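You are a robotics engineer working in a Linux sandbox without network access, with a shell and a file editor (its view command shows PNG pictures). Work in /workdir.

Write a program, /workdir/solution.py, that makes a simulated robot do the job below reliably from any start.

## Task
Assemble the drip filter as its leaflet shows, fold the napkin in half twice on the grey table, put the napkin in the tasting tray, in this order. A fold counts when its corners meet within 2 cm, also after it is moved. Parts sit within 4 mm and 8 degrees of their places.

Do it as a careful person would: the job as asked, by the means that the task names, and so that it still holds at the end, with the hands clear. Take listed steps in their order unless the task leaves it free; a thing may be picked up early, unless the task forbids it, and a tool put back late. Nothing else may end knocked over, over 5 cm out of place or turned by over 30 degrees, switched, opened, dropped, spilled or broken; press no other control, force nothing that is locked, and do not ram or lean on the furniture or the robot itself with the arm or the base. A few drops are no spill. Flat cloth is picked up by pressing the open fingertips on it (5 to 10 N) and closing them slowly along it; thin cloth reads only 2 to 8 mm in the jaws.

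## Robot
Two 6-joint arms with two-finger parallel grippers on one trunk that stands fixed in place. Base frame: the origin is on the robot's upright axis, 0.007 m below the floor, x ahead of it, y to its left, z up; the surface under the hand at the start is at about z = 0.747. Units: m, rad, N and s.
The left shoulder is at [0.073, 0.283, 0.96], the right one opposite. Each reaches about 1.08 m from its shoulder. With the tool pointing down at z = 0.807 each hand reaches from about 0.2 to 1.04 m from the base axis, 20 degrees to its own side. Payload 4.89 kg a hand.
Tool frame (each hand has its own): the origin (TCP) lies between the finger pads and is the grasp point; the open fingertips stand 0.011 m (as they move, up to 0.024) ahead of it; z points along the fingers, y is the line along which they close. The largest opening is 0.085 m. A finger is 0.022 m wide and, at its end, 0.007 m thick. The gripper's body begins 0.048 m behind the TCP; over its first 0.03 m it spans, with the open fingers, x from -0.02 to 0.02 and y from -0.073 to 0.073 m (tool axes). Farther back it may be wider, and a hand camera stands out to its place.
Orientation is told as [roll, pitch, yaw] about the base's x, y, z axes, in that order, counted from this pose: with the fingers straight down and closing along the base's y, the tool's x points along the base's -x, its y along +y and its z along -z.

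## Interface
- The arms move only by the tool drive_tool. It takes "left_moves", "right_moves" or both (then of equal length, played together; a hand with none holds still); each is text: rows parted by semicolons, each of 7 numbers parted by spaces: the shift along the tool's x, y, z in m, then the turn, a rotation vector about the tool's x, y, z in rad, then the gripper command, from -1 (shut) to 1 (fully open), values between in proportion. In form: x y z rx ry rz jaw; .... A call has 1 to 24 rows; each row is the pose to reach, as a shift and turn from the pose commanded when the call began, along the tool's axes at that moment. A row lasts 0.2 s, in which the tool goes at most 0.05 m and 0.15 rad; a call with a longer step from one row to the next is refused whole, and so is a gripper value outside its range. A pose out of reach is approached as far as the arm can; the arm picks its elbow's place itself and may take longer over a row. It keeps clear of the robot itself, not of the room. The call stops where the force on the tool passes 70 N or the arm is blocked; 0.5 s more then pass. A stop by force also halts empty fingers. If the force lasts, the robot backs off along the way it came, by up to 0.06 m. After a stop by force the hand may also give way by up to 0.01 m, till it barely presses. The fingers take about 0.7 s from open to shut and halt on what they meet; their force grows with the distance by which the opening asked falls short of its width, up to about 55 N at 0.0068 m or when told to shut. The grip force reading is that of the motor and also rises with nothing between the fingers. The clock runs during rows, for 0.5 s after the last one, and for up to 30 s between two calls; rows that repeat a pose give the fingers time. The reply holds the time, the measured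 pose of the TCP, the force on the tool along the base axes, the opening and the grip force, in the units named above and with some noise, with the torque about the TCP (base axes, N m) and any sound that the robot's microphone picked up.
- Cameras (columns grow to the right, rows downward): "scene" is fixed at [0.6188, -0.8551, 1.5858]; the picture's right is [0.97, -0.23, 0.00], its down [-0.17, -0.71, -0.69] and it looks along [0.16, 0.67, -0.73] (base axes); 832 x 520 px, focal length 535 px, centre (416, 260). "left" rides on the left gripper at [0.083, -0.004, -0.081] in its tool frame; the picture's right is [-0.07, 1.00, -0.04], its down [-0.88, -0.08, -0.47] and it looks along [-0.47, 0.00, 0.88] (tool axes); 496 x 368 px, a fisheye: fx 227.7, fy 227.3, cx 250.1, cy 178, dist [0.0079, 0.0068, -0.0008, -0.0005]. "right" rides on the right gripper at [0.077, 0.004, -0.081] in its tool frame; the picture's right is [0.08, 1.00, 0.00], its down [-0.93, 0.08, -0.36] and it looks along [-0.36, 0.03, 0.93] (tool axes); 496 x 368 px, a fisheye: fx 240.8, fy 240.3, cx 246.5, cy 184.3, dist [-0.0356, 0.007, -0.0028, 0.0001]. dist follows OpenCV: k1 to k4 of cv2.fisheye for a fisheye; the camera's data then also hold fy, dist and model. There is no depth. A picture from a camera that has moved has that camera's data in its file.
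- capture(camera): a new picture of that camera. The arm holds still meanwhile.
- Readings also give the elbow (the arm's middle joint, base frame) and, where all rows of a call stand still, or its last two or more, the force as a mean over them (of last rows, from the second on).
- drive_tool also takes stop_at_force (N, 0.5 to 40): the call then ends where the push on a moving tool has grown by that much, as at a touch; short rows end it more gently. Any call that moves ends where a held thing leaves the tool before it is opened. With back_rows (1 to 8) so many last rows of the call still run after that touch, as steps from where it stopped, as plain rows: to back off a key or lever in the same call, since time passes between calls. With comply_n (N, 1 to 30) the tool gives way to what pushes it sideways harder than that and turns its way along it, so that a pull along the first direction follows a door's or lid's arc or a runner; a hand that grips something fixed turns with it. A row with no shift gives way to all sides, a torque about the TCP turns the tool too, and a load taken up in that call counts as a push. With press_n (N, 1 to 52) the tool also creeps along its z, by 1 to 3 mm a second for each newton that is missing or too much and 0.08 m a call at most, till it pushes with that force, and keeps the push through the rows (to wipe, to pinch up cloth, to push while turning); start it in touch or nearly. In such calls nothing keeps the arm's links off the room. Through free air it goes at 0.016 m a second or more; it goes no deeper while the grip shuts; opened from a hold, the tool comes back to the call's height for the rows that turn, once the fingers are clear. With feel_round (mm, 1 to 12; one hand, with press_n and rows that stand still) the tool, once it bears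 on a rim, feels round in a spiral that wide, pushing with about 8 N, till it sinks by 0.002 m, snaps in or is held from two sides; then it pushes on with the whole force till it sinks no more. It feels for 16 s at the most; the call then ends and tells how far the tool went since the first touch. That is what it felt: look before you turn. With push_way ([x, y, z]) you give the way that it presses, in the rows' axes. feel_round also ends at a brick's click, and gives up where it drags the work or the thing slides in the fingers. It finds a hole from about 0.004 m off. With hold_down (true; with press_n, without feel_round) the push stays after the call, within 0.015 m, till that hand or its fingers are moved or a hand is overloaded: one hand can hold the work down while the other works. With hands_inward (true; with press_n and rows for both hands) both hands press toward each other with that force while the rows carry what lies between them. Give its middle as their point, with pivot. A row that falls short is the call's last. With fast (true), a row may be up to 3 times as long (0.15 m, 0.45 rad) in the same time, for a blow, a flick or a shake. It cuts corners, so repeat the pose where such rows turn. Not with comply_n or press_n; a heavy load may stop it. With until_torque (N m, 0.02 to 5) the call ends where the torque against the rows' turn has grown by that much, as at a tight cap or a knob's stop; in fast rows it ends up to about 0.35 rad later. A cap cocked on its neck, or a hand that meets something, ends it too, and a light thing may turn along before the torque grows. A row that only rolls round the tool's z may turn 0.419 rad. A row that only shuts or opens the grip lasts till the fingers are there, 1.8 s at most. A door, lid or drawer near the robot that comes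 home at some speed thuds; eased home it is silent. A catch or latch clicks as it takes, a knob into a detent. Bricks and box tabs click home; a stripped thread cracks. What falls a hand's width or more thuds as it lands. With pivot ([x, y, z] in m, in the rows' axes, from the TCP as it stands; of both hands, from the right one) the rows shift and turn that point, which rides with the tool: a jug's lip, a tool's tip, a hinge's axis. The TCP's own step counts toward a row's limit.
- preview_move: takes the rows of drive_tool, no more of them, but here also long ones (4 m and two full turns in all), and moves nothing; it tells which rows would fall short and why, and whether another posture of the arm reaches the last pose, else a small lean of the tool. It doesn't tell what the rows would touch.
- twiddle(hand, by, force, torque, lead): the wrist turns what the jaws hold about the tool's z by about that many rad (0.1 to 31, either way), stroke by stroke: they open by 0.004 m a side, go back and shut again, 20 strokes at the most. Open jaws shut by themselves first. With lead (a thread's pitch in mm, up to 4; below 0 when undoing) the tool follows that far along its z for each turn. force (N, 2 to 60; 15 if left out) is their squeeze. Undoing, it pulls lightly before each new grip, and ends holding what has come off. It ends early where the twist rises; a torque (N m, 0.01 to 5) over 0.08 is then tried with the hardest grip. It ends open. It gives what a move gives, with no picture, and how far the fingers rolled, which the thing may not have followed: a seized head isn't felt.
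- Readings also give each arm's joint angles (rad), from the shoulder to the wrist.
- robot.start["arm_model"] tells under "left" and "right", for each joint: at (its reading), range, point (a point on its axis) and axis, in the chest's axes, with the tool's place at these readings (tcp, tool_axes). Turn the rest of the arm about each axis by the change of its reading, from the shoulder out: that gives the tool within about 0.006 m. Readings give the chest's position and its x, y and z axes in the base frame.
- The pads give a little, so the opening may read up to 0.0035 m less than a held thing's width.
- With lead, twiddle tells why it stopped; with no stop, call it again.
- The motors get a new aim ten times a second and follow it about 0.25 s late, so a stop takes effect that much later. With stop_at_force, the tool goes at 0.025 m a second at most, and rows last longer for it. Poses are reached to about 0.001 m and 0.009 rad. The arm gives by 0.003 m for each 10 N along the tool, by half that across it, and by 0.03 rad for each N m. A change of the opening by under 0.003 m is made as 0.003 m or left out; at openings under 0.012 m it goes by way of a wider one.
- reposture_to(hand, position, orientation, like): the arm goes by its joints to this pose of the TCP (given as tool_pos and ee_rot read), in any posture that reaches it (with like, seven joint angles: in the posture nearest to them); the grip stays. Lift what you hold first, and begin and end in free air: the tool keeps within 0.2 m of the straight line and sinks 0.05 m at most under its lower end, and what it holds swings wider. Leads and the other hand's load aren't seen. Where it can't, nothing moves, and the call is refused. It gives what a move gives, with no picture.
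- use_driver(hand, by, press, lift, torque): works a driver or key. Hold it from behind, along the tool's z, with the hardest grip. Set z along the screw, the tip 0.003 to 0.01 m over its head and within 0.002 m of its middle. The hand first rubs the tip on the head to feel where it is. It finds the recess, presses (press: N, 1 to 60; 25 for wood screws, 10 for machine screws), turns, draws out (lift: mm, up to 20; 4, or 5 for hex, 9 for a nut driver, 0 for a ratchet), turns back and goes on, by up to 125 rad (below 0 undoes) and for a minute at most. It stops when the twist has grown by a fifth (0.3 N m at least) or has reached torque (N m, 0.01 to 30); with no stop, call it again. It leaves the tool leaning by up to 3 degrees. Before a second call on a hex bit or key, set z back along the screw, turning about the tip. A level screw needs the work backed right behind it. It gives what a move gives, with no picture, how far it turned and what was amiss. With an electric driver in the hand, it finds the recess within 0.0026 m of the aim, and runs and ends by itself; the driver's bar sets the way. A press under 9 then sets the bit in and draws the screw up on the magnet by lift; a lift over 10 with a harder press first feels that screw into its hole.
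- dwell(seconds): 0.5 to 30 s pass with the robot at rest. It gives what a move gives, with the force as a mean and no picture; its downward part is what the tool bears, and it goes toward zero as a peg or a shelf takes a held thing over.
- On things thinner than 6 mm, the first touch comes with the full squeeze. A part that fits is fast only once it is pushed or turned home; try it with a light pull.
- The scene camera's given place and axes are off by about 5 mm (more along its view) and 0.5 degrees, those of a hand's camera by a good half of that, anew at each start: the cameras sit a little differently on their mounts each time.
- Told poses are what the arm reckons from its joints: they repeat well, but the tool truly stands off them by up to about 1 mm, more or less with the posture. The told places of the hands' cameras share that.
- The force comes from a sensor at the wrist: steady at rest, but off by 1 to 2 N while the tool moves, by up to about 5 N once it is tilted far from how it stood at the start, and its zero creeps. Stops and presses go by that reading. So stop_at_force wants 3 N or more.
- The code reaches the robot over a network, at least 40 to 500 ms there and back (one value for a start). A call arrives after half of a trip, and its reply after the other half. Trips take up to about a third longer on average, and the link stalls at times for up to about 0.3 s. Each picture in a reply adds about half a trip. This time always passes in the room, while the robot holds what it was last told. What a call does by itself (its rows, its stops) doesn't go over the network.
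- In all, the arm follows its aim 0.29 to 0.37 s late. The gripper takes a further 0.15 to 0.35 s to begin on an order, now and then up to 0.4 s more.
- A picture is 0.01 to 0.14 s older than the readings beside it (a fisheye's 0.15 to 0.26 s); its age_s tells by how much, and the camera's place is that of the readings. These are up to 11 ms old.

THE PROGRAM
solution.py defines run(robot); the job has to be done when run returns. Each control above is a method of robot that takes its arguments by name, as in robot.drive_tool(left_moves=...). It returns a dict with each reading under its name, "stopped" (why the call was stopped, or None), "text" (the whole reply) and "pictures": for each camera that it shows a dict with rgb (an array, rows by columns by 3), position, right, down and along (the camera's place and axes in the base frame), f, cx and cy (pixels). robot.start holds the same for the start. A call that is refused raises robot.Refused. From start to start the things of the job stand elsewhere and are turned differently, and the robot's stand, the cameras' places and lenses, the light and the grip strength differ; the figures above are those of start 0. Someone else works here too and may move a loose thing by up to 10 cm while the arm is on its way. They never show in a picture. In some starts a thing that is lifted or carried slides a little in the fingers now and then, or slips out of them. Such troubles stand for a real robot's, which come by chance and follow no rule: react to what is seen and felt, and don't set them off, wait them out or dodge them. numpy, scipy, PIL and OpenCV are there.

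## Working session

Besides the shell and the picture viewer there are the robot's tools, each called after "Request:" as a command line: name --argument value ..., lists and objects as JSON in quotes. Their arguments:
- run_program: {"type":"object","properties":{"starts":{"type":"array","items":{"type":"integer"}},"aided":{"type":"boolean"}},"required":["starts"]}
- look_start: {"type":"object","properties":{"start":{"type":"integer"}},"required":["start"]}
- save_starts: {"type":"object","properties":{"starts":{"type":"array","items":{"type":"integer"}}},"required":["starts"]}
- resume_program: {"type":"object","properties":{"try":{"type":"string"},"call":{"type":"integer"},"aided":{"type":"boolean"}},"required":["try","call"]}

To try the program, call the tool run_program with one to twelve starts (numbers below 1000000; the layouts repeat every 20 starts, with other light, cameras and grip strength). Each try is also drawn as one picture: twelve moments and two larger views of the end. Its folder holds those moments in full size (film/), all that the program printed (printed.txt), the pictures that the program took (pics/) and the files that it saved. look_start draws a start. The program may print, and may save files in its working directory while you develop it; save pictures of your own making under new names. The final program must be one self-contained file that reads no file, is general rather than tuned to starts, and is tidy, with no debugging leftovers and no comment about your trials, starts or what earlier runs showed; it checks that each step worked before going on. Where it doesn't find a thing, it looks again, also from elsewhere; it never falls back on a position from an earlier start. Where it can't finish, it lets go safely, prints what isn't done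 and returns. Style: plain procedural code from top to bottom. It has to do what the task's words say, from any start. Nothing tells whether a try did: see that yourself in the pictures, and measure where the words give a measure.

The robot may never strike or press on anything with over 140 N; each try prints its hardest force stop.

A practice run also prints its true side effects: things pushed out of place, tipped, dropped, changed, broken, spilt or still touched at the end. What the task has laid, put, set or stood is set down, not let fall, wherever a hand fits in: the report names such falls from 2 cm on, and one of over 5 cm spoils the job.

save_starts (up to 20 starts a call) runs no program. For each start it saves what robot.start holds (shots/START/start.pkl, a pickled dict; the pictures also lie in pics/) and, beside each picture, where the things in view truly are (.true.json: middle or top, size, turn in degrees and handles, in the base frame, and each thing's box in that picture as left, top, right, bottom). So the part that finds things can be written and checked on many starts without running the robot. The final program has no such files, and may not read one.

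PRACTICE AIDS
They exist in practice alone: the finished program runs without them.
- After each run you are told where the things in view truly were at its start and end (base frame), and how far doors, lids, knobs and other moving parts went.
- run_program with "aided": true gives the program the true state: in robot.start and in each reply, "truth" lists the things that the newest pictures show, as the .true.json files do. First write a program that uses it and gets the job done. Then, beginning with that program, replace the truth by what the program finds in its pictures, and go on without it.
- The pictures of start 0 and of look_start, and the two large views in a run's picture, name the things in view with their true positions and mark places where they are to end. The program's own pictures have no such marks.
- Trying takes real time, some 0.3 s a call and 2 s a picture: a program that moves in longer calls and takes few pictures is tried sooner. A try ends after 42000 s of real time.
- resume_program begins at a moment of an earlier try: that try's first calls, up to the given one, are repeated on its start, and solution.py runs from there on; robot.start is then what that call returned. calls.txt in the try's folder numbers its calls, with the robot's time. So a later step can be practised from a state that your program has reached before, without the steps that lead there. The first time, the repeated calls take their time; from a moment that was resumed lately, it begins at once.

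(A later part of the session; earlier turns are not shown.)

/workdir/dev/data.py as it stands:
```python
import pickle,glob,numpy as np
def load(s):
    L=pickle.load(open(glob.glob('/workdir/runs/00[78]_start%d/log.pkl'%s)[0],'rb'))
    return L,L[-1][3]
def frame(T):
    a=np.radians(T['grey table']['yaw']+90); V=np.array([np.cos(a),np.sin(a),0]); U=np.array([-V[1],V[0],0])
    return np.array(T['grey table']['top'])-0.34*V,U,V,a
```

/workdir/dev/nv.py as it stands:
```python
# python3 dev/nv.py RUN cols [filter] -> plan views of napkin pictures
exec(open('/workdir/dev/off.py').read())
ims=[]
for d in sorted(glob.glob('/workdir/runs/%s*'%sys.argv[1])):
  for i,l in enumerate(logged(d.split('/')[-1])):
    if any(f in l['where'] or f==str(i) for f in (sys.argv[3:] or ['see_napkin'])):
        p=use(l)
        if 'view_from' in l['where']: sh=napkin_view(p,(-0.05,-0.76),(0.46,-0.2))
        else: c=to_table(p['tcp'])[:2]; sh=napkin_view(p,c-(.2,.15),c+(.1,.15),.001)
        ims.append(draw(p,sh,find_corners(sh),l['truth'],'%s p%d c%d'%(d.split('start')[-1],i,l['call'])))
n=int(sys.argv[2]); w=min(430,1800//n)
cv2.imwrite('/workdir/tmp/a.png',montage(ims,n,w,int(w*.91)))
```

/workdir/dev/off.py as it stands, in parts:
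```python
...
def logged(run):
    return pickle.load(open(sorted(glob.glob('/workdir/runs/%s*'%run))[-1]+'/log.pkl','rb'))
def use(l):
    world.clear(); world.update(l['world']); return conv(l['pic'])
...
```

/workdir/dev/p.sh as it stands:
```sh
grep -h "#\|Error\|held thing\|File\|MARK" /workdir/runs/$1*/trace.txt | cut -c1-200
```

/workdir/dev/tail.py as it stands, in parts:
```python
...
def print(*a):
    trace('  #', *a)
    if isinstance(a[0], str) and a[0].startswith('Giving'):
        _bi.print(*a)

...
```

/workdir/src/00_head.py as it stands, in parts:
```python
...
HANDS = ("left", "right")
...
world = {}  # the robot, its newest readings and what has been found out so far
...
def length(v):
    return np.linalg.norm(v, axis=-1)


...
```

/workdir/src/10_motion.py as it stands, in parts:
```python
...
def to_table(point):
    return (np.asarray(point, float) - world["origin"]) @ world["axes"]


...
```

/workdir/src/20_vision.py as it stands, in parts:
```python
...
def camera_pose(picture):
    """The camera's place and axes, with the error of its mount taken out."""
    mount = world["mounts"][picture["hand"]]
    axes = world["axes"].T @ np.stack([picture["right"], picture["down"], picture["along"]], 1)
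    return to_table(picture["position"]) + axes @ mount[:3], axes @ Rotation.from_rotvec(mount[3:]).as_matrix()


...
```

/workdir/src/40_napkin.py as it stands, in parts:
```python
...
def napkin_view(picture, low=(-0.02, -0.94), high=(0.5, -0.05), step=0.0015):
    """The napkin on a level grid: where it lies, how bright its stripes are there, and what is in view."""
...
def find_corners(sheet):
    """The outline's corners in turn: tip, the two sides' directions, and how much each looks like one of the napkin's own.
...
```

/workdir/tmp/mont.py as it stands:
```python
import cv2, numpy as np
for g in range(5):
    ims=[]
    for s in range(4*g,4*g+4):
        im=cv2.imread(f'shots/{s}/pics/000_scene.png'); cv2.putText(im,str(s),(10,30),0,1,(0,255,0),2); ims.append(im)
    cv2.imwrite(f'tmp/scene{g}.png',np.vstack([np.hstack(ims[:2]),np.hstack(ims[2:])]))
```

```bash
cd /workdir; cp -r src dev/src_036; ls runs/036_start40 | head -40 | tr '\n' ' '; for k in 40 42 44 54; do echo "== $k"; bash dev/p.sh 036_start$k | sed 's/^  # //' | tr '\n' ';' | sed 's/  */ /g'; echo; done
```

```text
calls.txt film film.png log.pkl marks.pkl pics printed.txt snap01.png snap02.png snap03.png snap04.png snap05.png snap06.png snap07.png snap08.png snap09.png snap10.png snap11.png snap12.png snap13.png solution.py trace.txt == 40
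front [array([ 0.0012, -0.2009, 0. ]), array([ 0.0028, -0.4998, 0. ])];MARK assemble0 32 [[197, -445, 1], [255, -406, 17], [302, -488, 2], [104, -576, 1]];[ 0.29 -0.075];glass seen 0.2 0.53;put 0.1;glass seen 0.3 0.49;coaster seen 1.2 0.86;put 2.1;coaster seen 0.3 0.91;glass seen 0.5 0.46;HIGH -0.0;glass seen 0.9 0.59;plate seen 1.0 0.78;HIGH -1.1;plate seen 1.3 0.77;cup seen 1.0 0.88;HIGH -0.8;cup seen 1.3 0.88;press seen 0.3 0.75;HIGH -0.6;press seen 0.9 0.81;lid seen 0.6 0.78;148 255s fly<bring:lid<stack L [ 0.1985 -0.0724 0.0875] g0.0107 F[0.1, 0.4, -0.9] stopped in row 8 (left hand): the held thing left the tool; the commanded pose is now the measured one;lid seen 8.2 0.09;lid seen 0.9 0.76;HIGH -1.4;lid seen 0.7 0.80;MARK serve_napkin0 188 [[197, -445, 1], [255, -406, 17], [302, -488, 2], [104, -576, 1]];edge 0.201 straight 0.957 own 0.65 0.99 [ 0.1574 -0.3823] [ 0.1012 -0.5755];MARK lay_out0 191 [[197, -445, 1], [255, -406, 17], [302, -488, 2], [104, -576, 1]];area 0.035 [('right', array([ 0.1026, -0.5766]), np.float64(1.0)), ('left', array([ 0.3 , -0.4732]), np.float64(0.21))];closer [2. 3.5];right pinch [ 0.1321 -0.5756] 3.3;closer [ 16.5 -18.5];204 377s pinch<pinch_corners<lay_out L [ 0.281 -0.4914 0.027 ] g0.0048 F[0.4, -0.1, 1.2] stopped in row 7 (left hand): the held thing left the tool; the commanded pose is now the measured one;left pinch [ 0.2855 -0.4927] 1.5;stretch 0.173 -> 0.281;drape (np.float64(0.31032298291998256), -0.41, np.float64(0.035));edge 0.334 straight 0.997 own 1.00 0.98 [ 0.1216 -0.1829] [ 0.0241 -0.5024];side 0.309;MARK fold_over0 219 [[30, -499, 11], [121, -185, 1], [345, -258, 1], [324, -573, 1]];edge 0.337 straight 0.996 own 1.00 0.89 [ 0.0522 -0.1825] [ 0.0077 -0.5162];shut [0.0015, 0.0];slide in;slide in;edge 0.309 straight 0.990 own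 1.00 0.87 [ 0.0145 -0.2012] [ 0.0243 -0.5104];side 0.318;MARK fold_over1 257 [[34, -510, 10], [12, -202, 1], [321, -223, 1], [292, -537, 6]];edge 0.318 straight 0.992 own 1.00 0.73 [ 0.0129 -0.2014] [ 0.0216 -0.519 ];shut [0.0, 0.0011];slide in;edge 0.300 straight 0.973 own 0.99 0.89 [ 0.0149 -0.2038] [ 0.0009 -0.5035];MARK lay_out1 291 [[12, -504, 10], [16, -207, 1], [310, -218, 1], [294, -535, 5]];area 0.092 [('right', array([ 0.014 , -0.2011]), np.float64(0.94)), ('left', array([ 0.3096, -0.2178]), np.float64(0.77))];closer [ 4.5 -6. ];right pinch [ 0.0355 -0.2306] 1.5;closer [0.5 0. ];left pinch [ 0.2941 -0.2398] 1.5;stretch 0.259 -> 0.300;drape (np.float64(0.31), -0.41, np.float64(0.035));edge 0.340 straight 0.996 own 1.00 1.00 [ 0.0373 -0.2407] [ 0.0152 -0.5799];side 0.330;MARK fold_over2 316 [[19, -575, 1], [297, -572, 2], [319, -253, 17], [30, -249, 7]];edge 0.342 straight 0.990 own 1.00 1.00 [ 0.0482 -0.1837] [ 0.006 -0.5228];shut [0.0015, 0.0015];drape (np.float64(0.340840871942049), -0.41, np.float64(0.035));edge 0.321 straight 0.999 own 1.00 1.00 [ 0.0407 -0.2439] [ 0.0396 -0.5646];true [[160, -565, 110], [44, -566, 1], [49, -241, 1], [160, -265, 142]];drape (np.float64(0.340840871942049), -0.41, np.float64(0.035));edge 0.322 straight 0.999 own 1.00 1.00 [ 0.0393 -0.2445] [ 0.0391 -0.5666];true [[160, -565, 108], [44, -567, 1], [49, -242, 1], [160, -266, 142]];sides [0.3275 0.1512 0.3379 0.1588] of 0.170 0.340 area 0.94;sides [0.1588 0.3275 0.1512 0.3379] of 0.170 0.340 area 0.94;MARK fold_over3 357 [[41, -567, 1], [43, -567, 1], [46, -242, 1], [26, -252, 1]];edge 0.170 straight 0.999 own 1.00 1.00 [ 0.0291 -0.2684] [ 0.0192 -0.4383];shut [0.0019, 0.0019];drape (np.float64(0.336840871942049), -0.41, np.float64(0.035));edge 0.157 straight 0.999 own 1.00 0.98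 [ 0.0358 -0.3276] [ 0.0387 -0.4849];true [[44, -483, 10], [50, -481, 16], [161, -475, 137], [161, -494, 130]];sides [0.1643 0.1668 0.1703 0.1654] of 0.170 0.170 area 0.98;MARK put_in_tray0 394 [[44, -486, 3], [47, -486, 4], [25, -472, 1], [30, -486, 4]];edge 0.169 straight 1.000 own 1.00 1.00 [ 0.024 -0.2769] [ 0.021 -0.4457];shut [0.003];sides [0.1703 0.1743 0.1753 0.1711] of 0.170 0.170 area 1.05;MARK end 421 [[126, -889, 8], [129, -891, 9], [107, -877, 6], [109, -889, 9]];
== 42
front [array([ 0.0006, -0.1998, 0. ]), array([ 0.0027, -0.4998, 0. ])];MARK assemble0 33 [[238, -440, 0], [286, -394, 12], [325, -498, 0], [107, -549, 0]];[ 0.29 -0.075];glass seen 0.2 0.47;put 0.2;glass seen 1.3 0.25;coaster seen 0.7 0.92;put -0.2;coaster seen 0.1 0.90;glass seen 0.2 0.34;put 13.0;coaster seen 0.9 0.83;put 1.4;coaster seen 1.0 0.89;glass seen 0.7 0.30;HIGH 0.2;glass seen 0.7 0.55;plate seen 0.3 0.78;HIGH -0.8;plate seen 0.8 0.67;cup seen 0.5 0.82;HIGH 2.6;cup seen 0.4 0.84;press seen 0.0 0.76;HIGH 2.0;press seen 1.0 0.77;lid seen 0.7 0.78;HIGH 2.2;lid seen 1.0 0.71;MARK serve_napkin0 216 [[238, -440, 0], [286, -394, 12], [325, -498, 0], [107, -549, 0]];edge 0.244 straight 0.752 own 0.48 0.67 [ 0.2117 -0.3796] [ 0.1607 -0.6186];MARK lay_out0 219 [[238, -440, 0], [286, -394, 12], [325, -498, 0], [107, -549, 0]];area 0.026 [('right', array([ 0.1073, -0.5499]), np.float64(0.99)), ('left', array([ 0.2891, -0.4051]), np.float64(0.03))];closer [3.5 4. ];right pinch [ 0.1353 -0.5574] 2.0;closer [-3. 11.];left pinch [ 0.2671 -0.3936] 0.0;left pinch [ 0.2671 -0.3936] 2.0;stretch 0.210 -> 0.357;drape (np.float64(0.31), -0.41, np.float64(0.035));edge 0.241 straight 0.974 own 1.00 0.58 [ 0.1712 -0.3165] [ 0.2482 -0.5449];MARK lay_out1 250 [[171, -317, 1], [350, -195, 20], [263, -426, 2],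 [304, -575, 0]];area 0.040 [('right', array([ 0.3313, -0.5762]), np.float64(0.0)), ('left', array([ 0.1729, -0.312 ]), np.float64(0.99))];closer [-3.5 -0. ];right pinch [ 0.2998 -0.5247] 7.6;closer [-1. -9.];left pinch [ 0.1994 -0.322 ] 0.0;left pinch [ 0.1994 -0.322 ] 1.6;stretch 0.225 -> 0.243;drape (np.float64(0.3142788472182467), -0.41, np.float64(0.035));edge 0.325 straight 1.000 own 1.00 1.00 [ 0.0508 -0.2549] [ 0.0441 -0.5795];side 0.324;MARK fold_over0 281 [[288, -278, 5], [51, -254, 3], [43, -580, 4], [284, -572, 5]];edge 0.328 straight 0.999 own 1.00 1.00 [ 0.0298 -0.1936] [ 0.0157 -0.5215];shut [0.0016, 0.0016];drape (np.float64(0.32567353676195315), -0.41, np.float64(0.035));edge 0.312 straight 0.998 own 1.00 1.00 [ 0.0232 -0.2644] [ 0.0277 -0.5759];true [[33, -261, 5], [160, -252, 128], [160, -570, 131], [30, -572, 0]];sides [0.3184 0.1575 0.3355 0.1511] of 0.162 0.325 area 0.98;sides [0.1511 0.3184 0.1575 0.3355] of 0.162 0.325 area 0.98;MARK fold_over1 318 [[33, -261, 2], [20, -259, 0], [23, -580, 8], [21, -572, 0]];edge 0.156 straight 1.000 own 1.00 1.00 [ 0.0205 -0.2899] [ 0.026 -0.4455];shut [0.002, 0.002];drape (np.float64(0.32167353676195315), -0.41, np.float64(0.035));edge 0.160 straight 0.999 own 1.00 1.00 [ 0.0377 -0.3226] [ 0.0419 -0.4826];true [[159, -476, 131], [160, -490, 133], [38, -482, 0], [49, -479, 12]];sides [0.1585 0.1636 0.1673 0.1655] of 0.162 0.162 area 1.04;MARK put_in_tray0 355 [[39, -470, 7], [36, -483, 8], [39, -484, 0], [49, -480, 7]];edge 0.160 straight 1.000 own 1.00 1.00 [ 0.0197 -0.2812] [ 0.0208 -0.4411];shut [0.0032];sides [0.1597 0.1695 0.1695 0.172 ] of 0.162 0.162 area 1.08;MARK end 380 [[137, -860, 8], [136, -872, 9], [138, -872, 5], [144, -871, 6]];
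== 44
front [array([-0.0006, -0.2001, 0. ]), array([-0.0007, -0.5003, 0. ])];MARK assemble0 33 [[218, -475, 0], [237, -444, 29], [364, -559, 0], [151, -623, 2]];[ 0.23 -0.075];cup seen 0.7 0.84;put 0.0;cup seen 0.7 0.62;coaster seen 1.2 0.92;put 0.0;coaster seen 1.6 0.85;coaster seen 2.0 0.87;put 0.2;coaster seen 0.6 0.90;glass seen 0.4 0.28;put 0.2;glass seen 0.7 0.38;glass seen 2.2 0.41;HIGH 0.2;glass seen 1.2 0.46;plate seen 1.5 0.74;HIGH -1.9;plate seen 1.1 0.69;cup seen 0.5 0.69;HIGH -1.9;cup seen 0.5 0.72;press seen 0.4 0.71;HIGH -1.6;press seen 0.5 0.87;lid seen 0.8 0.72;HIGH -2.4;lid seen 1.6 0.62;MARK serve_napkin0 197 [[218, -475, 0], [237, -444, 29], [364, -559, 0], [151, -623, 2]];edge 0.212 straight 0.997 own 0.64 0.95 [ 0.1657 -0.4158] [ 0.15 -0.6273];MARK lay_out0 200 [[218, -475, 0], [237, -444, 29], [364, -559, 0], [151, -623, 2]];area 0.035 [('right', array([ 0.1531, -0.6293]), np.float64(0.83)), ('left', array([ 0.2718, -0.415 ]), np.float64(0.13))];closer [-1.5 11.5];right pinch [ 0.1776 -0.6068] 1.6;closer [ 2. -5.5];left pinch [ 0.2563 -0.4425] 0.8;stretch 0.181 -> 0.339;drape (np.float64(0.31), -0.41, np.float64(0.035));edge 0.328 straight 0.999 own 1.00 1.00 [ 0.2281 -0.1726] [ 0.1011 -0.4749];MARK lay_out1 228 [[171, -340, 17], [229, -174, 0], [99, -477, 7], [299, -586, 0]];area 0.061 [('right', array([ 0.1005, -0.4742]), np.float64(0.99)), ('left', array([ 0.2276, -0.1759]), np.float64(0.61))];closer [2. 1.5];right pinch [ 0.1315 -0.4692] 1.6;closer [-8. -8.5];left pinch [ 0.2051 -0.2019] 0.0;left pinch [ 0.2051 -0.2019] 1.6;stretch 0.277 -> 0.288;drape (np.float64(0.31007705753199927), -0.41, np.float64(0.035));edge 0.328 straight 0.999 own 1.00 1.00 [ 0.0236 -0.2427] [ 0.029 -0.571];side 0.327;MARK fold_over0 258 [[30, -249, 14], [335, -257, 33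], [346, -559, 14], [32, -568, 2]];edge 0.334 straight 0.999 own 1.00 1.00 [ 0.037 -0.1925] [ 0.0122 -0.5254];shut [0.0012, 0.0012];drape (np.float64(0.3193727359860132), -0.41, np.float64(0.0531818181818182));edge 0.321 straight 0.999 own 1.00 0.95 [ 0.0127 -0.2519] [ 0.0118 -0.5728];true [[160, -254, 126], [16, -254, 0], [23, -577, 0], [160, -569, 127]];sides [0.3312 0.2111 0.3386 0.1643] of 0.164 0.328 area 0.97;sides [0.1643 0.3312 0.2111 0.3386] of 0.164 0.328 area 0.97;edge 0.327 straight 1.000 own 1.00 1.00 [ 0.0058 -0.2536] [ 0.0281 -0.5794];MARK lay_out2 295 [[9, -254, 2], [16, -254, 0], [21, -577, 0], [13, -573, 3]];area 0.052 [('right', array([ 0.175 , -0.5797]), np.float64(0.29)), ('left', array([ 0.172 , -0.2331]), np.float64(0.2))];closer [-0.5 3. ];right pinch [ 0.151 -0.5642] 1.2;closer [ 1. -22.];left pinch [ 0.1495 -0.2681] 0.0;left pinch [ 0.1495 -0.2681] 1.6;stretch 0.295 -> 0.309;drape (np.float64(0.31), -0.41, np.float64(0.035));edge 0.326 straight 0.999 own 1.00 0.71 [ 0.2065 -0.2234] [ 0.1398 -0.5427];MARK lay_out3 325 [[200, -244, 5], [205, -226, 0], [151, -547, 0], [197, -567, 3]];area 0.054 [('right', array([ 0.1485, -0.5483]), np.float64(0.29)), ('left', array([ 0.2049, -0.2282]), np.float64(0.84))];closer [1.5 5.5];right pinch [ 0.1775 -0.5363] 1.6;closer [-6. -7.5];left pinch [ 0.2219 -0.2622] 1.6;stretch 0.277 -> 0.400;drape (np.float64(0.24999999999999994), -0.41, np.float64(0.14409090909090919));edge 0.390 straight 0.937 own 0.31 0.23 [ 0.2293 -0.2116] [ 0.224 -0.6012];MARK lay_out4 349 [[228, -203, 0], [134, -389, 0], [207, -629, 5], [163, -389, 1]];area 0.036 [('right', array([ 0.2047, -0.6316]), np.float64(0.0)), ('left', array([ 0.1375, -0.3875]), np.float64(1.0))];closer [3. 5.];right pinch [ 0.2382 -0.5691] 1.6;closer [-1.5 -2.5];left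 pinch [ 0.1665 -0.382 ] 1.6;stretch 0.200 -> 0.240;drape (np.float64(0.3147585883649267), -0.41, np.float64(0.035));edge 0.262 straight 0.999 own 1.00 0.96 [ 0.0573 -0.301 ] [ 0.1183 -0.5555];side 0.315;MARK lay_out5 375 [[61, -300, 3], [298, -288, 9], [265, -564, 1], [123, -550, 9]];area 0.067 [('left', array([ 0.056 , -0.3016]), np.float64(0.99))];closer [ 0.5 -5.5];left pinch [ 0.084 -0.3126] 1.6;drape (np.float64(0.2499999999999999), -0.41, 0.25);edge 0.006 straight 0.676 own 0.87 0.85 [ 0.0292 -0.402 ] [ 0.028 -0.4075];MARK lay_out6 391 [[247, -398, 5], [171, -338, 0], [25, -401, 0], [246, -559, 3]];area 0.043 [('right', array([ 0.2457, -0.5605]), np.float64(0.99)), ('left', array([ 0.0271, -0.4019]), np.float64(0.92))];closer [-2.5 5. ];right pinch [ 0.2527 -0.5295] 3.5;closer [ 2.5 -19. ];left pinch [ 0.0661 -0.4204] 1.6;stretch 0.215 -> 0.247;drape (np.float64(0.31374210949458436), -0.41, np.float64(0.035));edge 0.337 straight 0.995 own 1.00 1.00 [ 0.0948 -0.2219] [ 0.028 -0.5526];side 0.318;MARK fold_over1 418 [[29, -546, 0], [96, -226, 0], [373, -324, 33], [313, -525, 23]];edge 0.345 straight 0.990 own 1.00 1.00 [ 0.0361 -0.1881] [ 0.018 -0.5323];shut [0.0016, 0.0012];drape (np.float64(0.32828361639042813), -0.41, np.float64(0.0531818181818182));edge 0.308 straight 0.994 own 1.00 0.96 [ 0.0356 -0.2414] [ 0.0307 -0.5492];true [[159, -567, 136], [159, -257, 129], [46, -239, 9], [40, -553, 0]];drape (np.float64(0.32828361639042813), -0.41, np.float64(0.0531818181818182));edge 0.312 straight 0.996 own 0.98 1.00 [ 0.0372 -0.2384] [ 0.0291 -0.5508];true [[160, -566, 136], [160, -257, 129], [46, -239, 10], [38, -555, 0]];drape (np.float64(0.32828361639042813), -0.41, np.float64(0.0531818181818182));edge 0.314 straight 0.997 own 0.96 0.98 [ 0.0364 -0.2386] [ 0.0295 -0.553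 ];true [[160, -566, 137], [160, -257, 130], [45, -240, 12], [37, -557, 0]];edge 0.326 straight 0.999 own 1.00 1.00 [ 0.0394 -0.2321] [ 0.0323 -0.5584];MARK lay_out7 462 [[198, -562, 11], [197, -262, 8], [46, -242, 13], [37, -557, 0]];area 0.060 [('right', array([ 0.2144, -0.5714]), np.float64(0.87)), ('left', array([ 0.2088, -0.2357]), np.float64(0.66))];closer [1. 3.];right pinch [ 0.1919 -0.5559] 1.2;closer [ 0.5 -8. ];left pinch [ 0.1873 -0.2597] 0.0;left pinch [ 0.1873 -0.2597] 1.6;stretch 0.295 -> 0.319;drape (np.float64(0.31), -0.41, np.float64(0.035));edge 0.329 straight 0.998 own 0.95 1.00 [ 0.1736 -0.1358] [ 0.0244 -0.4292];side 0.324;MARK fold_over2 493 [[329, -573, 3], [323, -258, 10], [176, -146, 9], [30, -433, 0]];edge 0.334 straight 1.000 own 0.95 1.00 [ 0.0288 -0.1897] [ 0.014 -0.5237];shut [0.0012, 0.0016];drape (np.float64(0.32019983806238794), -0.41, np.float64(0.0531818181818182));edge 0.333 straight 0.994 own 0.74 1.00 [ 0.0469 -0.233 ] [ 0.0091 -0.5642];true [[13, -566, 0], [47, -252, 14], [160, -260, 125], [160, -572, 119]];sides [0.3344 0.1532 0.3354 0.1584] of 0.165 0.329 area 0.97;sides [0.1584 0.3343 0.1429 0.3354] of 0.165 0.329 area 0.97;MARK fold_over3 530 [[11, -567, 0], [45, -252, 12], [46, -241, 16], [16, -561, 2]];edge 0.162 straight 1.000 own 1.00 1.00 [ 0.0202 -0.2846] [ 0.0257 -0.4465];shut [0.002, 0.002];drape (np.float64(0.2961998380623879), -0.41, np.float64(0.0895454545454546));edge 0.165 straight 1.000 own 1.00 0.99 [ 0.0467 -0.3046] [ 0.0303 -0.4691];true [[31, -464, 5], [160, -487, 124], [162, -483, 134], [38, -471, 0]];sides [0.1639 0.1537 0.1676 0.1571] of 0.165 0.165 area 0.97;MARK put_in_tray0 567 [[31, -463, 4], [36, -465, 8], [27, -461, 10], [37, -471, 1]];edge 0.167 straight 1.000 own 1.00 1.00 [ 0.0222 -0.2774] [ 0.026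 -0.4443];shut [0.0031];sides [0.166 0.1583 0.1804 0.1644] of 0.165 0.165 area 1.06;MARK end 595 [[59, -899, 9], [65, -901, 14], [58, -900, 16], [69, -904, 6]];
== 54
front [array([ 0.0028, -0.1992, 0. ]), array([ 0.0021, -0.4996, 0. ])];MARK assemble0 34 [[216, -438, 0], [275, -387, 0], [407, -486, 0], [159, -587, 1]];[ 0.17 -0.075];glass seen 0.4 0.39;put -0.2;glass seen 0.7 0.43;coaster seen 0.8 0.88;put 0.3;coaster seen 1.1 0.85;coaster seen 1.1 0.84;put -0.3;coaster seen 0.2 0.90;glass seen 0.3 0.42;HIGH -0.1;glass seen 0.4 0.33;plate seen 0.2 0.76;HIGH -1.0;plate seen 0.8 0.66;cup seen 1.0 0.82;put 0.4;cup seen 0.8 0.87;cup seen 0.9 0.88;HIGH 1.9;cup seen 1.4 0.69;press seen 0.4 0.80;HIGH -1.2;press seen 0.8 0.80;lid seen 0.3 0.76;HIGH -1.4;lid seen 0.2 0.61;MARK serve_napkin0 199 [[216, -438, 0], [275, -387, 0], [407, -486, 0], [159, -587, 1]];edge 0.219 straight 0.985 own 0.55 0.87 [ 0.1824 -0.3716] [ 0.1593 -0.5897];MARK lay_out0 202 [[216, -438, 0], [275, -387, 0], [407, -486, 0], [159, -587, 1]];area 0.039 [('right', array([ 0.4004, -0.4879]), np.float64(0.89)), ('left', array([ 0.1514, -0.438 ]), np.float64(0.69))];closer [3.5 2.5];right pinch [ 0.3804 -0.5014] 3.2;closer [ 4.5 -3.5];left pinch [ 0.1834 -0.4245] 7.7;stretch 0.211 -> 0.339;drape (np.float64(0.3), -0.41, np.float64(0.0531818181818182));edge 0.290 straight 0.964 own 0.68 0.38 [ 0.1632 -0.3061] [ 0.2958 -0.5637];MARK lay_out1 229 [[303, -178, 1], [110, -389, 0], [294, -580, 0], [163, -329, 3]];area 0.046 [('right', array([ 0.2887, -0.5822]), np.float64(0.12)), ('left', array([ 0.1095, -0.3874]), np.float64(0.99))];closer [3. 2.];right pinch [ 0.2982 -0.5512] 1.6;closer [ 0.5 -2. ];left pinch [ 0.1375 -0.3799] 1.6;stretch 0.234 -> 0.297;drape (np.float64(0.29), -0.41, np.float64(0.07136363636363639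));edge 0.329 straight 0.997 own 1.00 1.00 [ 0.0309 -0.2745] [ 0.0922 -0.5978];side 0.324;MARK fold_over0 255 [[35, -279, 13], [270, -254, 1], [273, -554, 19], [95, -595, 1]];edge 0.338 straight 0.994 own 1.00 1.00 [ 0.0316 -0.1931] [ 0.0247 -0.5309];shut [0.0016, 0.0024];drape (np.float64(0.29003623826079), -0.41, np.float64(0.10772727272727278));edge 0.308 straight 0.997 own 0.96 0.95 [ 0.0394 -0.2424] [ 0.0126 -0.5494];true [[159, -255, 133], [44, -242, 0], [25, -559, 9], [160, -568, 126]];drape (np.float64(0.29003623826079), -0.41, np.float64(0.10772727272727278));edge 0.315 straight 0.999 own 1.00 0.95 [ 0.0356 -0.238 ] [ 0.0106 -0.5521];true [[160, -254, 134], [41, -237, 0], [22, -557, 8], [160, -567, 126]];drape (np.float64(0.29003623826079), -0.41, np.float64(0.10772727272727278));edge 0.317 straight 0.999 own 1.00 0.94 [ 0.0357 -0.2354] [ 0.0114 -0.5512];true [[161, -254, 134], [40, -235, 0], [22, -556, 7], [160, -567, 126]];edge 0.329 straight 0.999 own 1.00 1.00 [ 0.039 -0.2289] [ 0.0157 -0.5571];side 0.315;MARK fold_over1 299 [[106, -257, 7], [41, -234, 0], [23, -556, 7], [116, -570, 1]];edge 0.340 straight 0.996 own 1.00 1.00 [ 0.025 -0.1937] [ 0.0269 -0.5341];shut [0.0016, 0.0016];drape (np.float64(0.29005084386035473), -0.41, np.float64(0.10772727272727278));edge 0.329 straight 1.000 own 1.00 1.00 [ 0.0348 -0.2341] [ 0.0289 -0.5633];true [[39, -234, 4], [160, -251, 132], [160, -565, 130], [34, -565, 1]];sides [0.3286 0.1516 0.3386 0.1571] of 0.165 0.329 area 0.98;sides [0.1571 0.3286 0.1516 0.3386] of 0.165 0.329 area 0.98;MARK fold_over2 337 [[36, -232, 0], [27, -236, 0], [22, -555, 2], [34, -565, 2]];edge 0.164 straight 1.000 own 1.00 1.00 [ 0.0247 -0.2788] [ 0.0238 -0.4425];shut [0.0019, 0.0029];drape (np.float64(0.2460508438603547), -0.41, np.float64(0.18045454545454556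));edge 0.164 straight 1.000 own 1.00 1.00 [ 0.0655 -0.3199] [ 0.0713 -0.4838];true [[159, -480, 136], [160, -488, 132], [75, -484, 0], [73, -483, 3]];sides [0.1656 0.1662 0.1655 0.1662] of 0.165 0.165 area 1.03;MARK put_in_tray0 374 [[60, -473, 0], [62, -479, 1], [79, -485, 0], [76, -484, 1]];edge 0.167 straight 1.000 own 1.00 1.00 [ 0.0228 -0.2767] [ 0.0204 -0.4436];shut [0.004];sides [0.1652 0.1736 0.1684 0.1708] of 0.165 0.165 area 1.08;MARK end 400 [[82, -879, 5], [84, -885, 6], [103, -890, 5], [99, -890, 7]];
```

View /workdir/runs/036_start40/film.png

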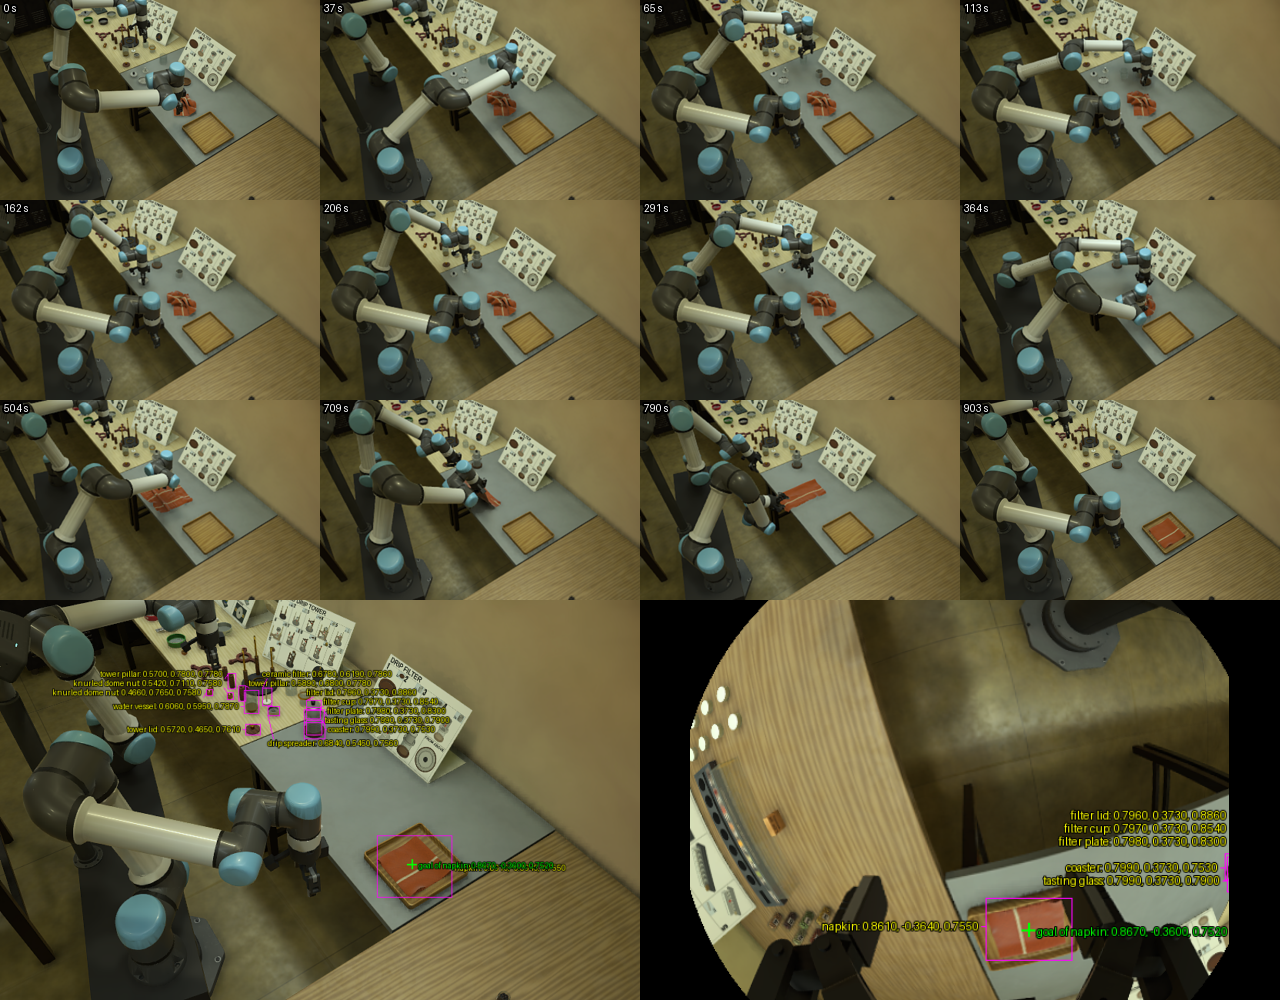

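```bash
cd /workdir && cat dev/snaps.py dev/mont.py; python3 dev/snaps.py 036_start40 5; cp tmp/a.png tmp/b.png; python3 dev/nv.py 036_start40 5 see_napkin slide_out
```

```text
# python3 dev/snaps.py RUN cols [ids] -> tmp/a.png
import sys,glob,cv2
sys.path.insert(0,'/workdir/dev'); from mont import grid
fs=sorted(glob.glob('/workdir/runs/%s*/snap*.png'%sys.argv[1]))
if sys.argv[3:]: fs=[fs[int(i)] for i in sys.argv[3:]]
cv2.imwrite('/workdir/tmp/a.png',grid([cv2.imread(f) for f in fs],int(sys.argv[2]),400,300))
import pickle,cv2,numpy as np,sys,glob
def grid(ims,cols,w=496,h=368):
    out=[]
    for im in ims:
        s=min(w/im.shape[1],h/im.shape[0]); im=cv2.resize(im,None,fx=s,fy=s,interpolation=cv2.INTER_AREA if s<1 else cv2.INTER_CUBIC)
        if im.ndim==2: im=cv2.cvtColor(im,cv2.COLOR_GRAY2BGR)
        c=np.zeros((h,w,3),np.uint8); c[:im.shape[0],:im.shape[1]]=im[:h,:w]; out.append(c)
    while len(out)%cols: out.append(np.zeros((h,w,3),np.uint8))
    return np.vstack([np.hstack(out[i:i+cols]) for i in range(0,len(out),cols)])
if __name__=='__main__':
    d=sorted(glob.glob('runs/%s*'%sys.argv[1]))[-1]
    L=pickle.load(open(d+'/log.pkl','rb'))
    cv2.imwrite('tmp/a.png',grid([np.ascontiguousarray(l[2]['rgb'][:,:,::-1]) for l in L],int(sys.argv[2]) if len(sys.argv)>2 else 3))
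```

View /workdir/tmp/b.png

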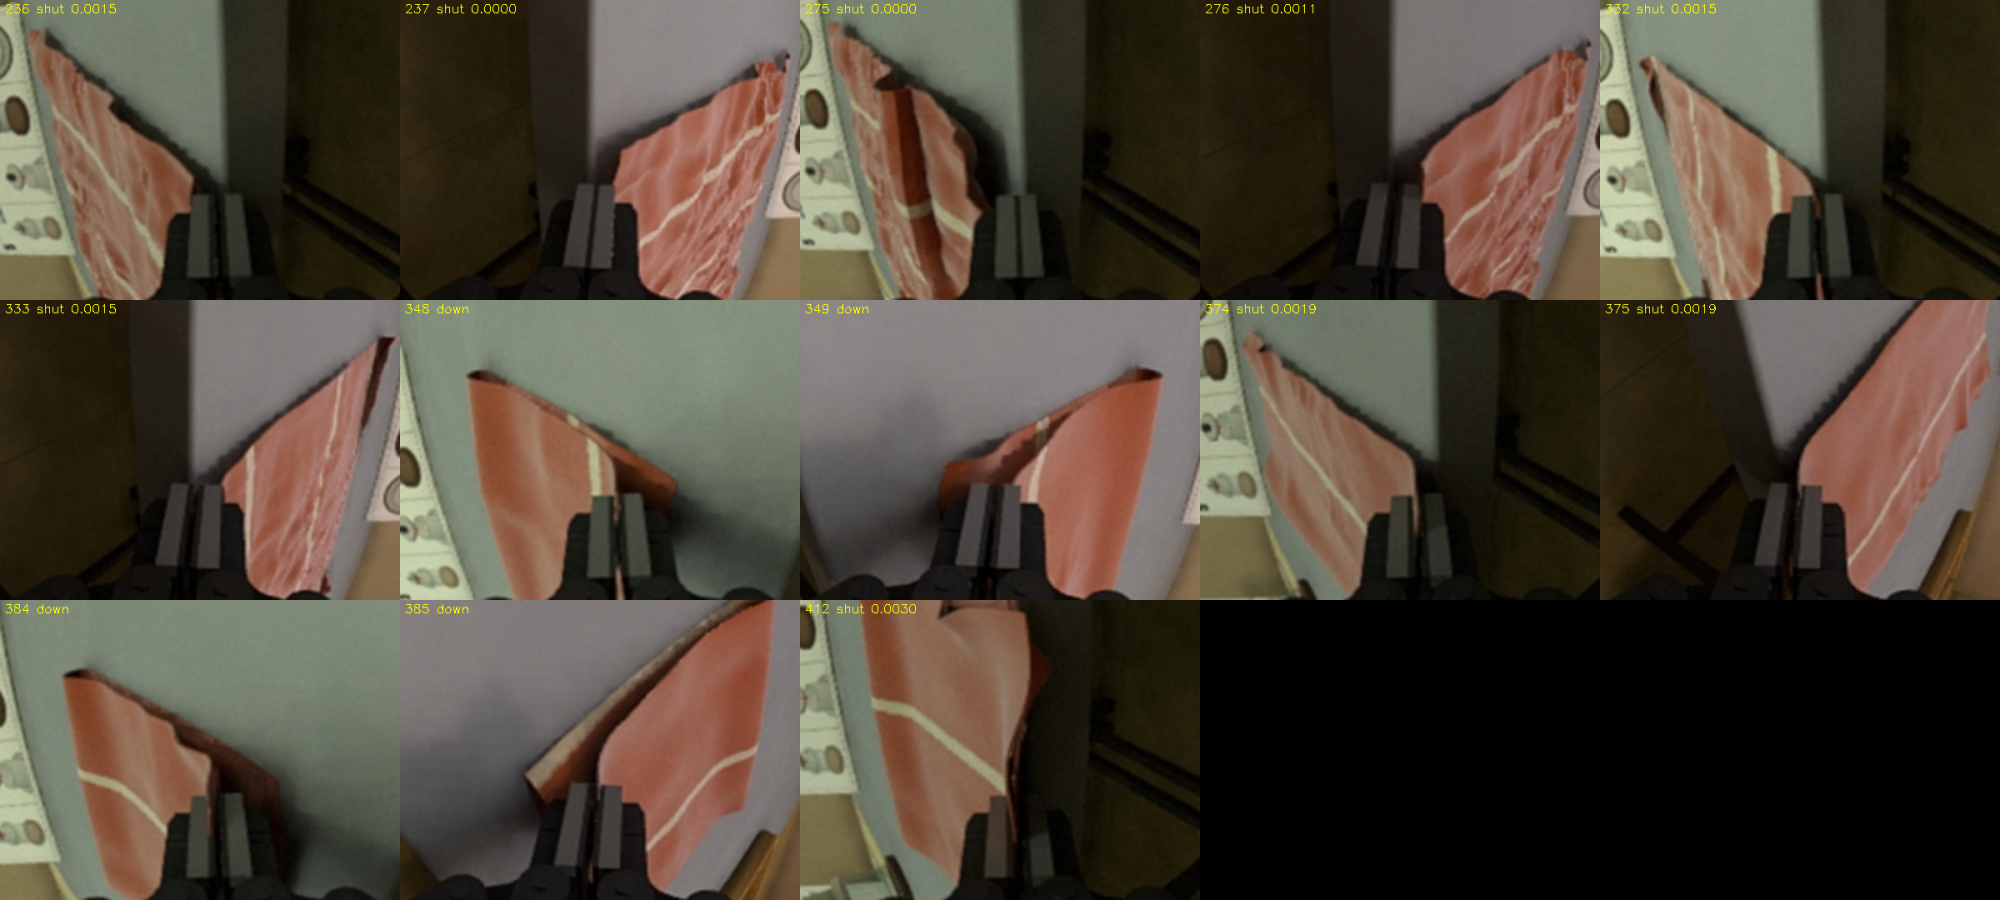

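View /workdir/tmp/a.png

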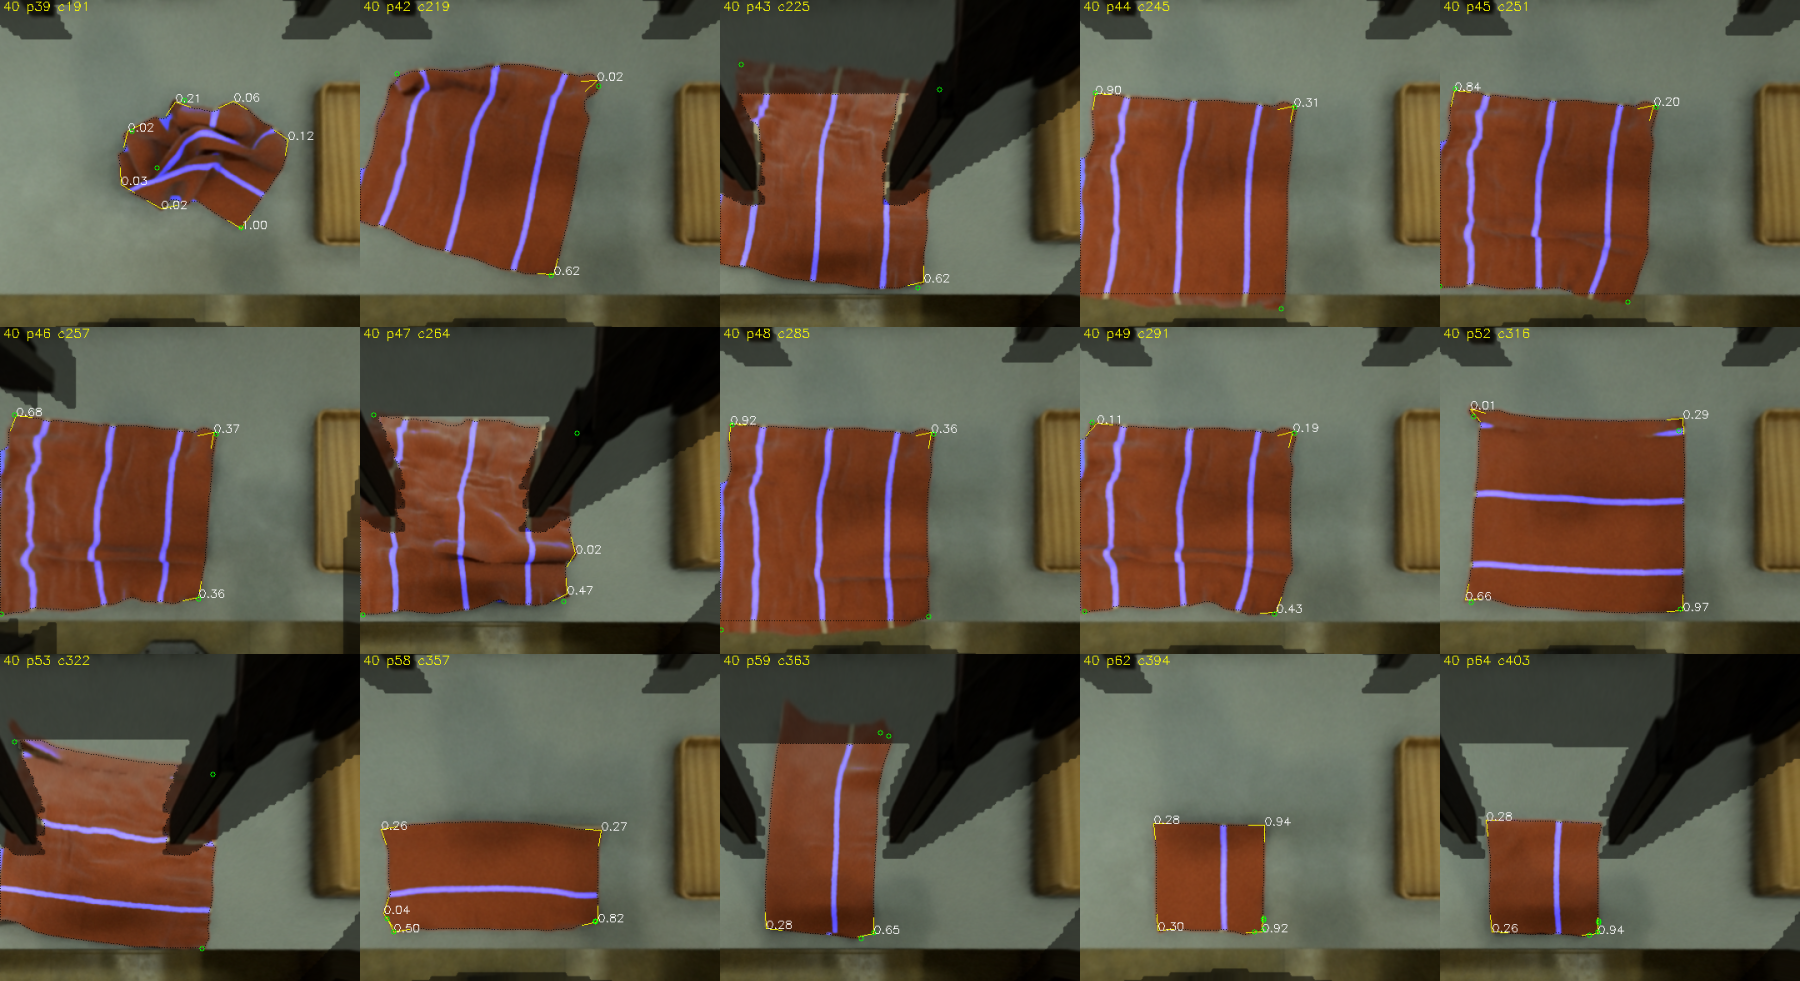

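```bash
cd /workdir
cat > tmp/t6.py <<'E'
exec(open('/workdir/dev/off.py').read())
np.set_printoptions(precision=1,suppress=True)
rows=[]
for d in sorted(sum((glob.glob('runs/%s*'%a) for a in sys.argv[1:]),[])):
  R=[]
  for i,l in enumerate(logged(d.split('/')[-1])):
    if not any(w in l['where'] for w in ('see_napkin','slide_out','trailing','pinch_corners')): continue
    p=use(l); eye=camera_pose(p)[0]
    for q in to_table(l['truth']['napkin']['own_corners']):
        if q[2]>.002 or q[0]<.015: continue
        sh=napkin_view(p,q[:2]-.14,q[:2]+.14,.001)
        if sh['area']<.004: continue
        for c in find_corners(sh):
            if length(c['tip']-q[:2])<.012 and c['own']>.6:
                R.append((p['hand'],c['tip']-q[:2],(q-eye)[:2]/eye[2],-c['ways'].sum(0)))
  for h in HANDS:
    r=[x for x in R if x[0]==h]
    if len(r)<3: continue
    A=np.vstack([np.c_[x[2],x[3]] for x in r]); b=np.concatenate([x[1] for x in r])*1000
    s=np.linalg.lstsq(A,b,rcond=None)[0]; print(d,h,len(r),'dz,out',s,'res %.1f raw %.1f'%(np.std(A@s-b),np.sqrt(np.mean(b*b))),'mount',world['mounts'][h]*1000)
  rows+=R
A=np.vstack([np.c_[x[2],x[3]] for x in rows]); b=np.concatenate([x[1] for x in rows])*1000
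s=np.linalg.lstsq(A,b,rcond=None)[0]; print(len(rows),s,np.std(A@s-b))
E
python3 tmp/t6.py 034 036; python3 dev/nv.py 036_start44 6 see_napkin trailing
```

```text
runs/034_start21 right 4 dz,out [ 8.6 -2. ] res 2.2 raw 2.9 mount [ 1.7 -0.8 -5.9 -6.2 -2.4 -1.7]
runs/036_start40 left 3 dz,out [10.5  0.3] res 1.4 raw 4.3 mount [ 1.4 -0.2  1.6  0.8  2.2 -2.3]
runs/036_start40 right 16 dz,out [3.3 1. ] res 2.0 raw 3.0 mount [-0.8  0.3  0.7 -0.3 -0.  -0.9]
runs/036_start42 right 9 dz,out [2.7 0.1] res 2.4 raw 2.5 mount [-0.1  0.8 -1.6 -6.1  2.  -3.5]
runs/036_start44 left 5 dz,out [ 2.4 -1.8] res 2.1 raw 3.1 mount [ -1.5   1.  -11.4   1.8  -1.1   0. ]
runs/036_start44 right 14 dz,out [ 7.9 -1. ] res 2.4 raw 3.7 mount [ 5.3  1.5 -0.1 -0.2  2.1  2.5]
runs/036_start54 left 4 dz,out [ 8.9 -0.1] res 0.2 raw 3.4 mount [ 1.2 -0.1  3.3 -6.3 -3.3 -4.6]
runs/036_start54 right 15 dz,out [4.4 0.4] res 2.3 raw 3.1 mount [1.5 1.7 1.  5.7 2.5 0.5]
71 [ 5.4 -0.1] 2.3945466052491313
```

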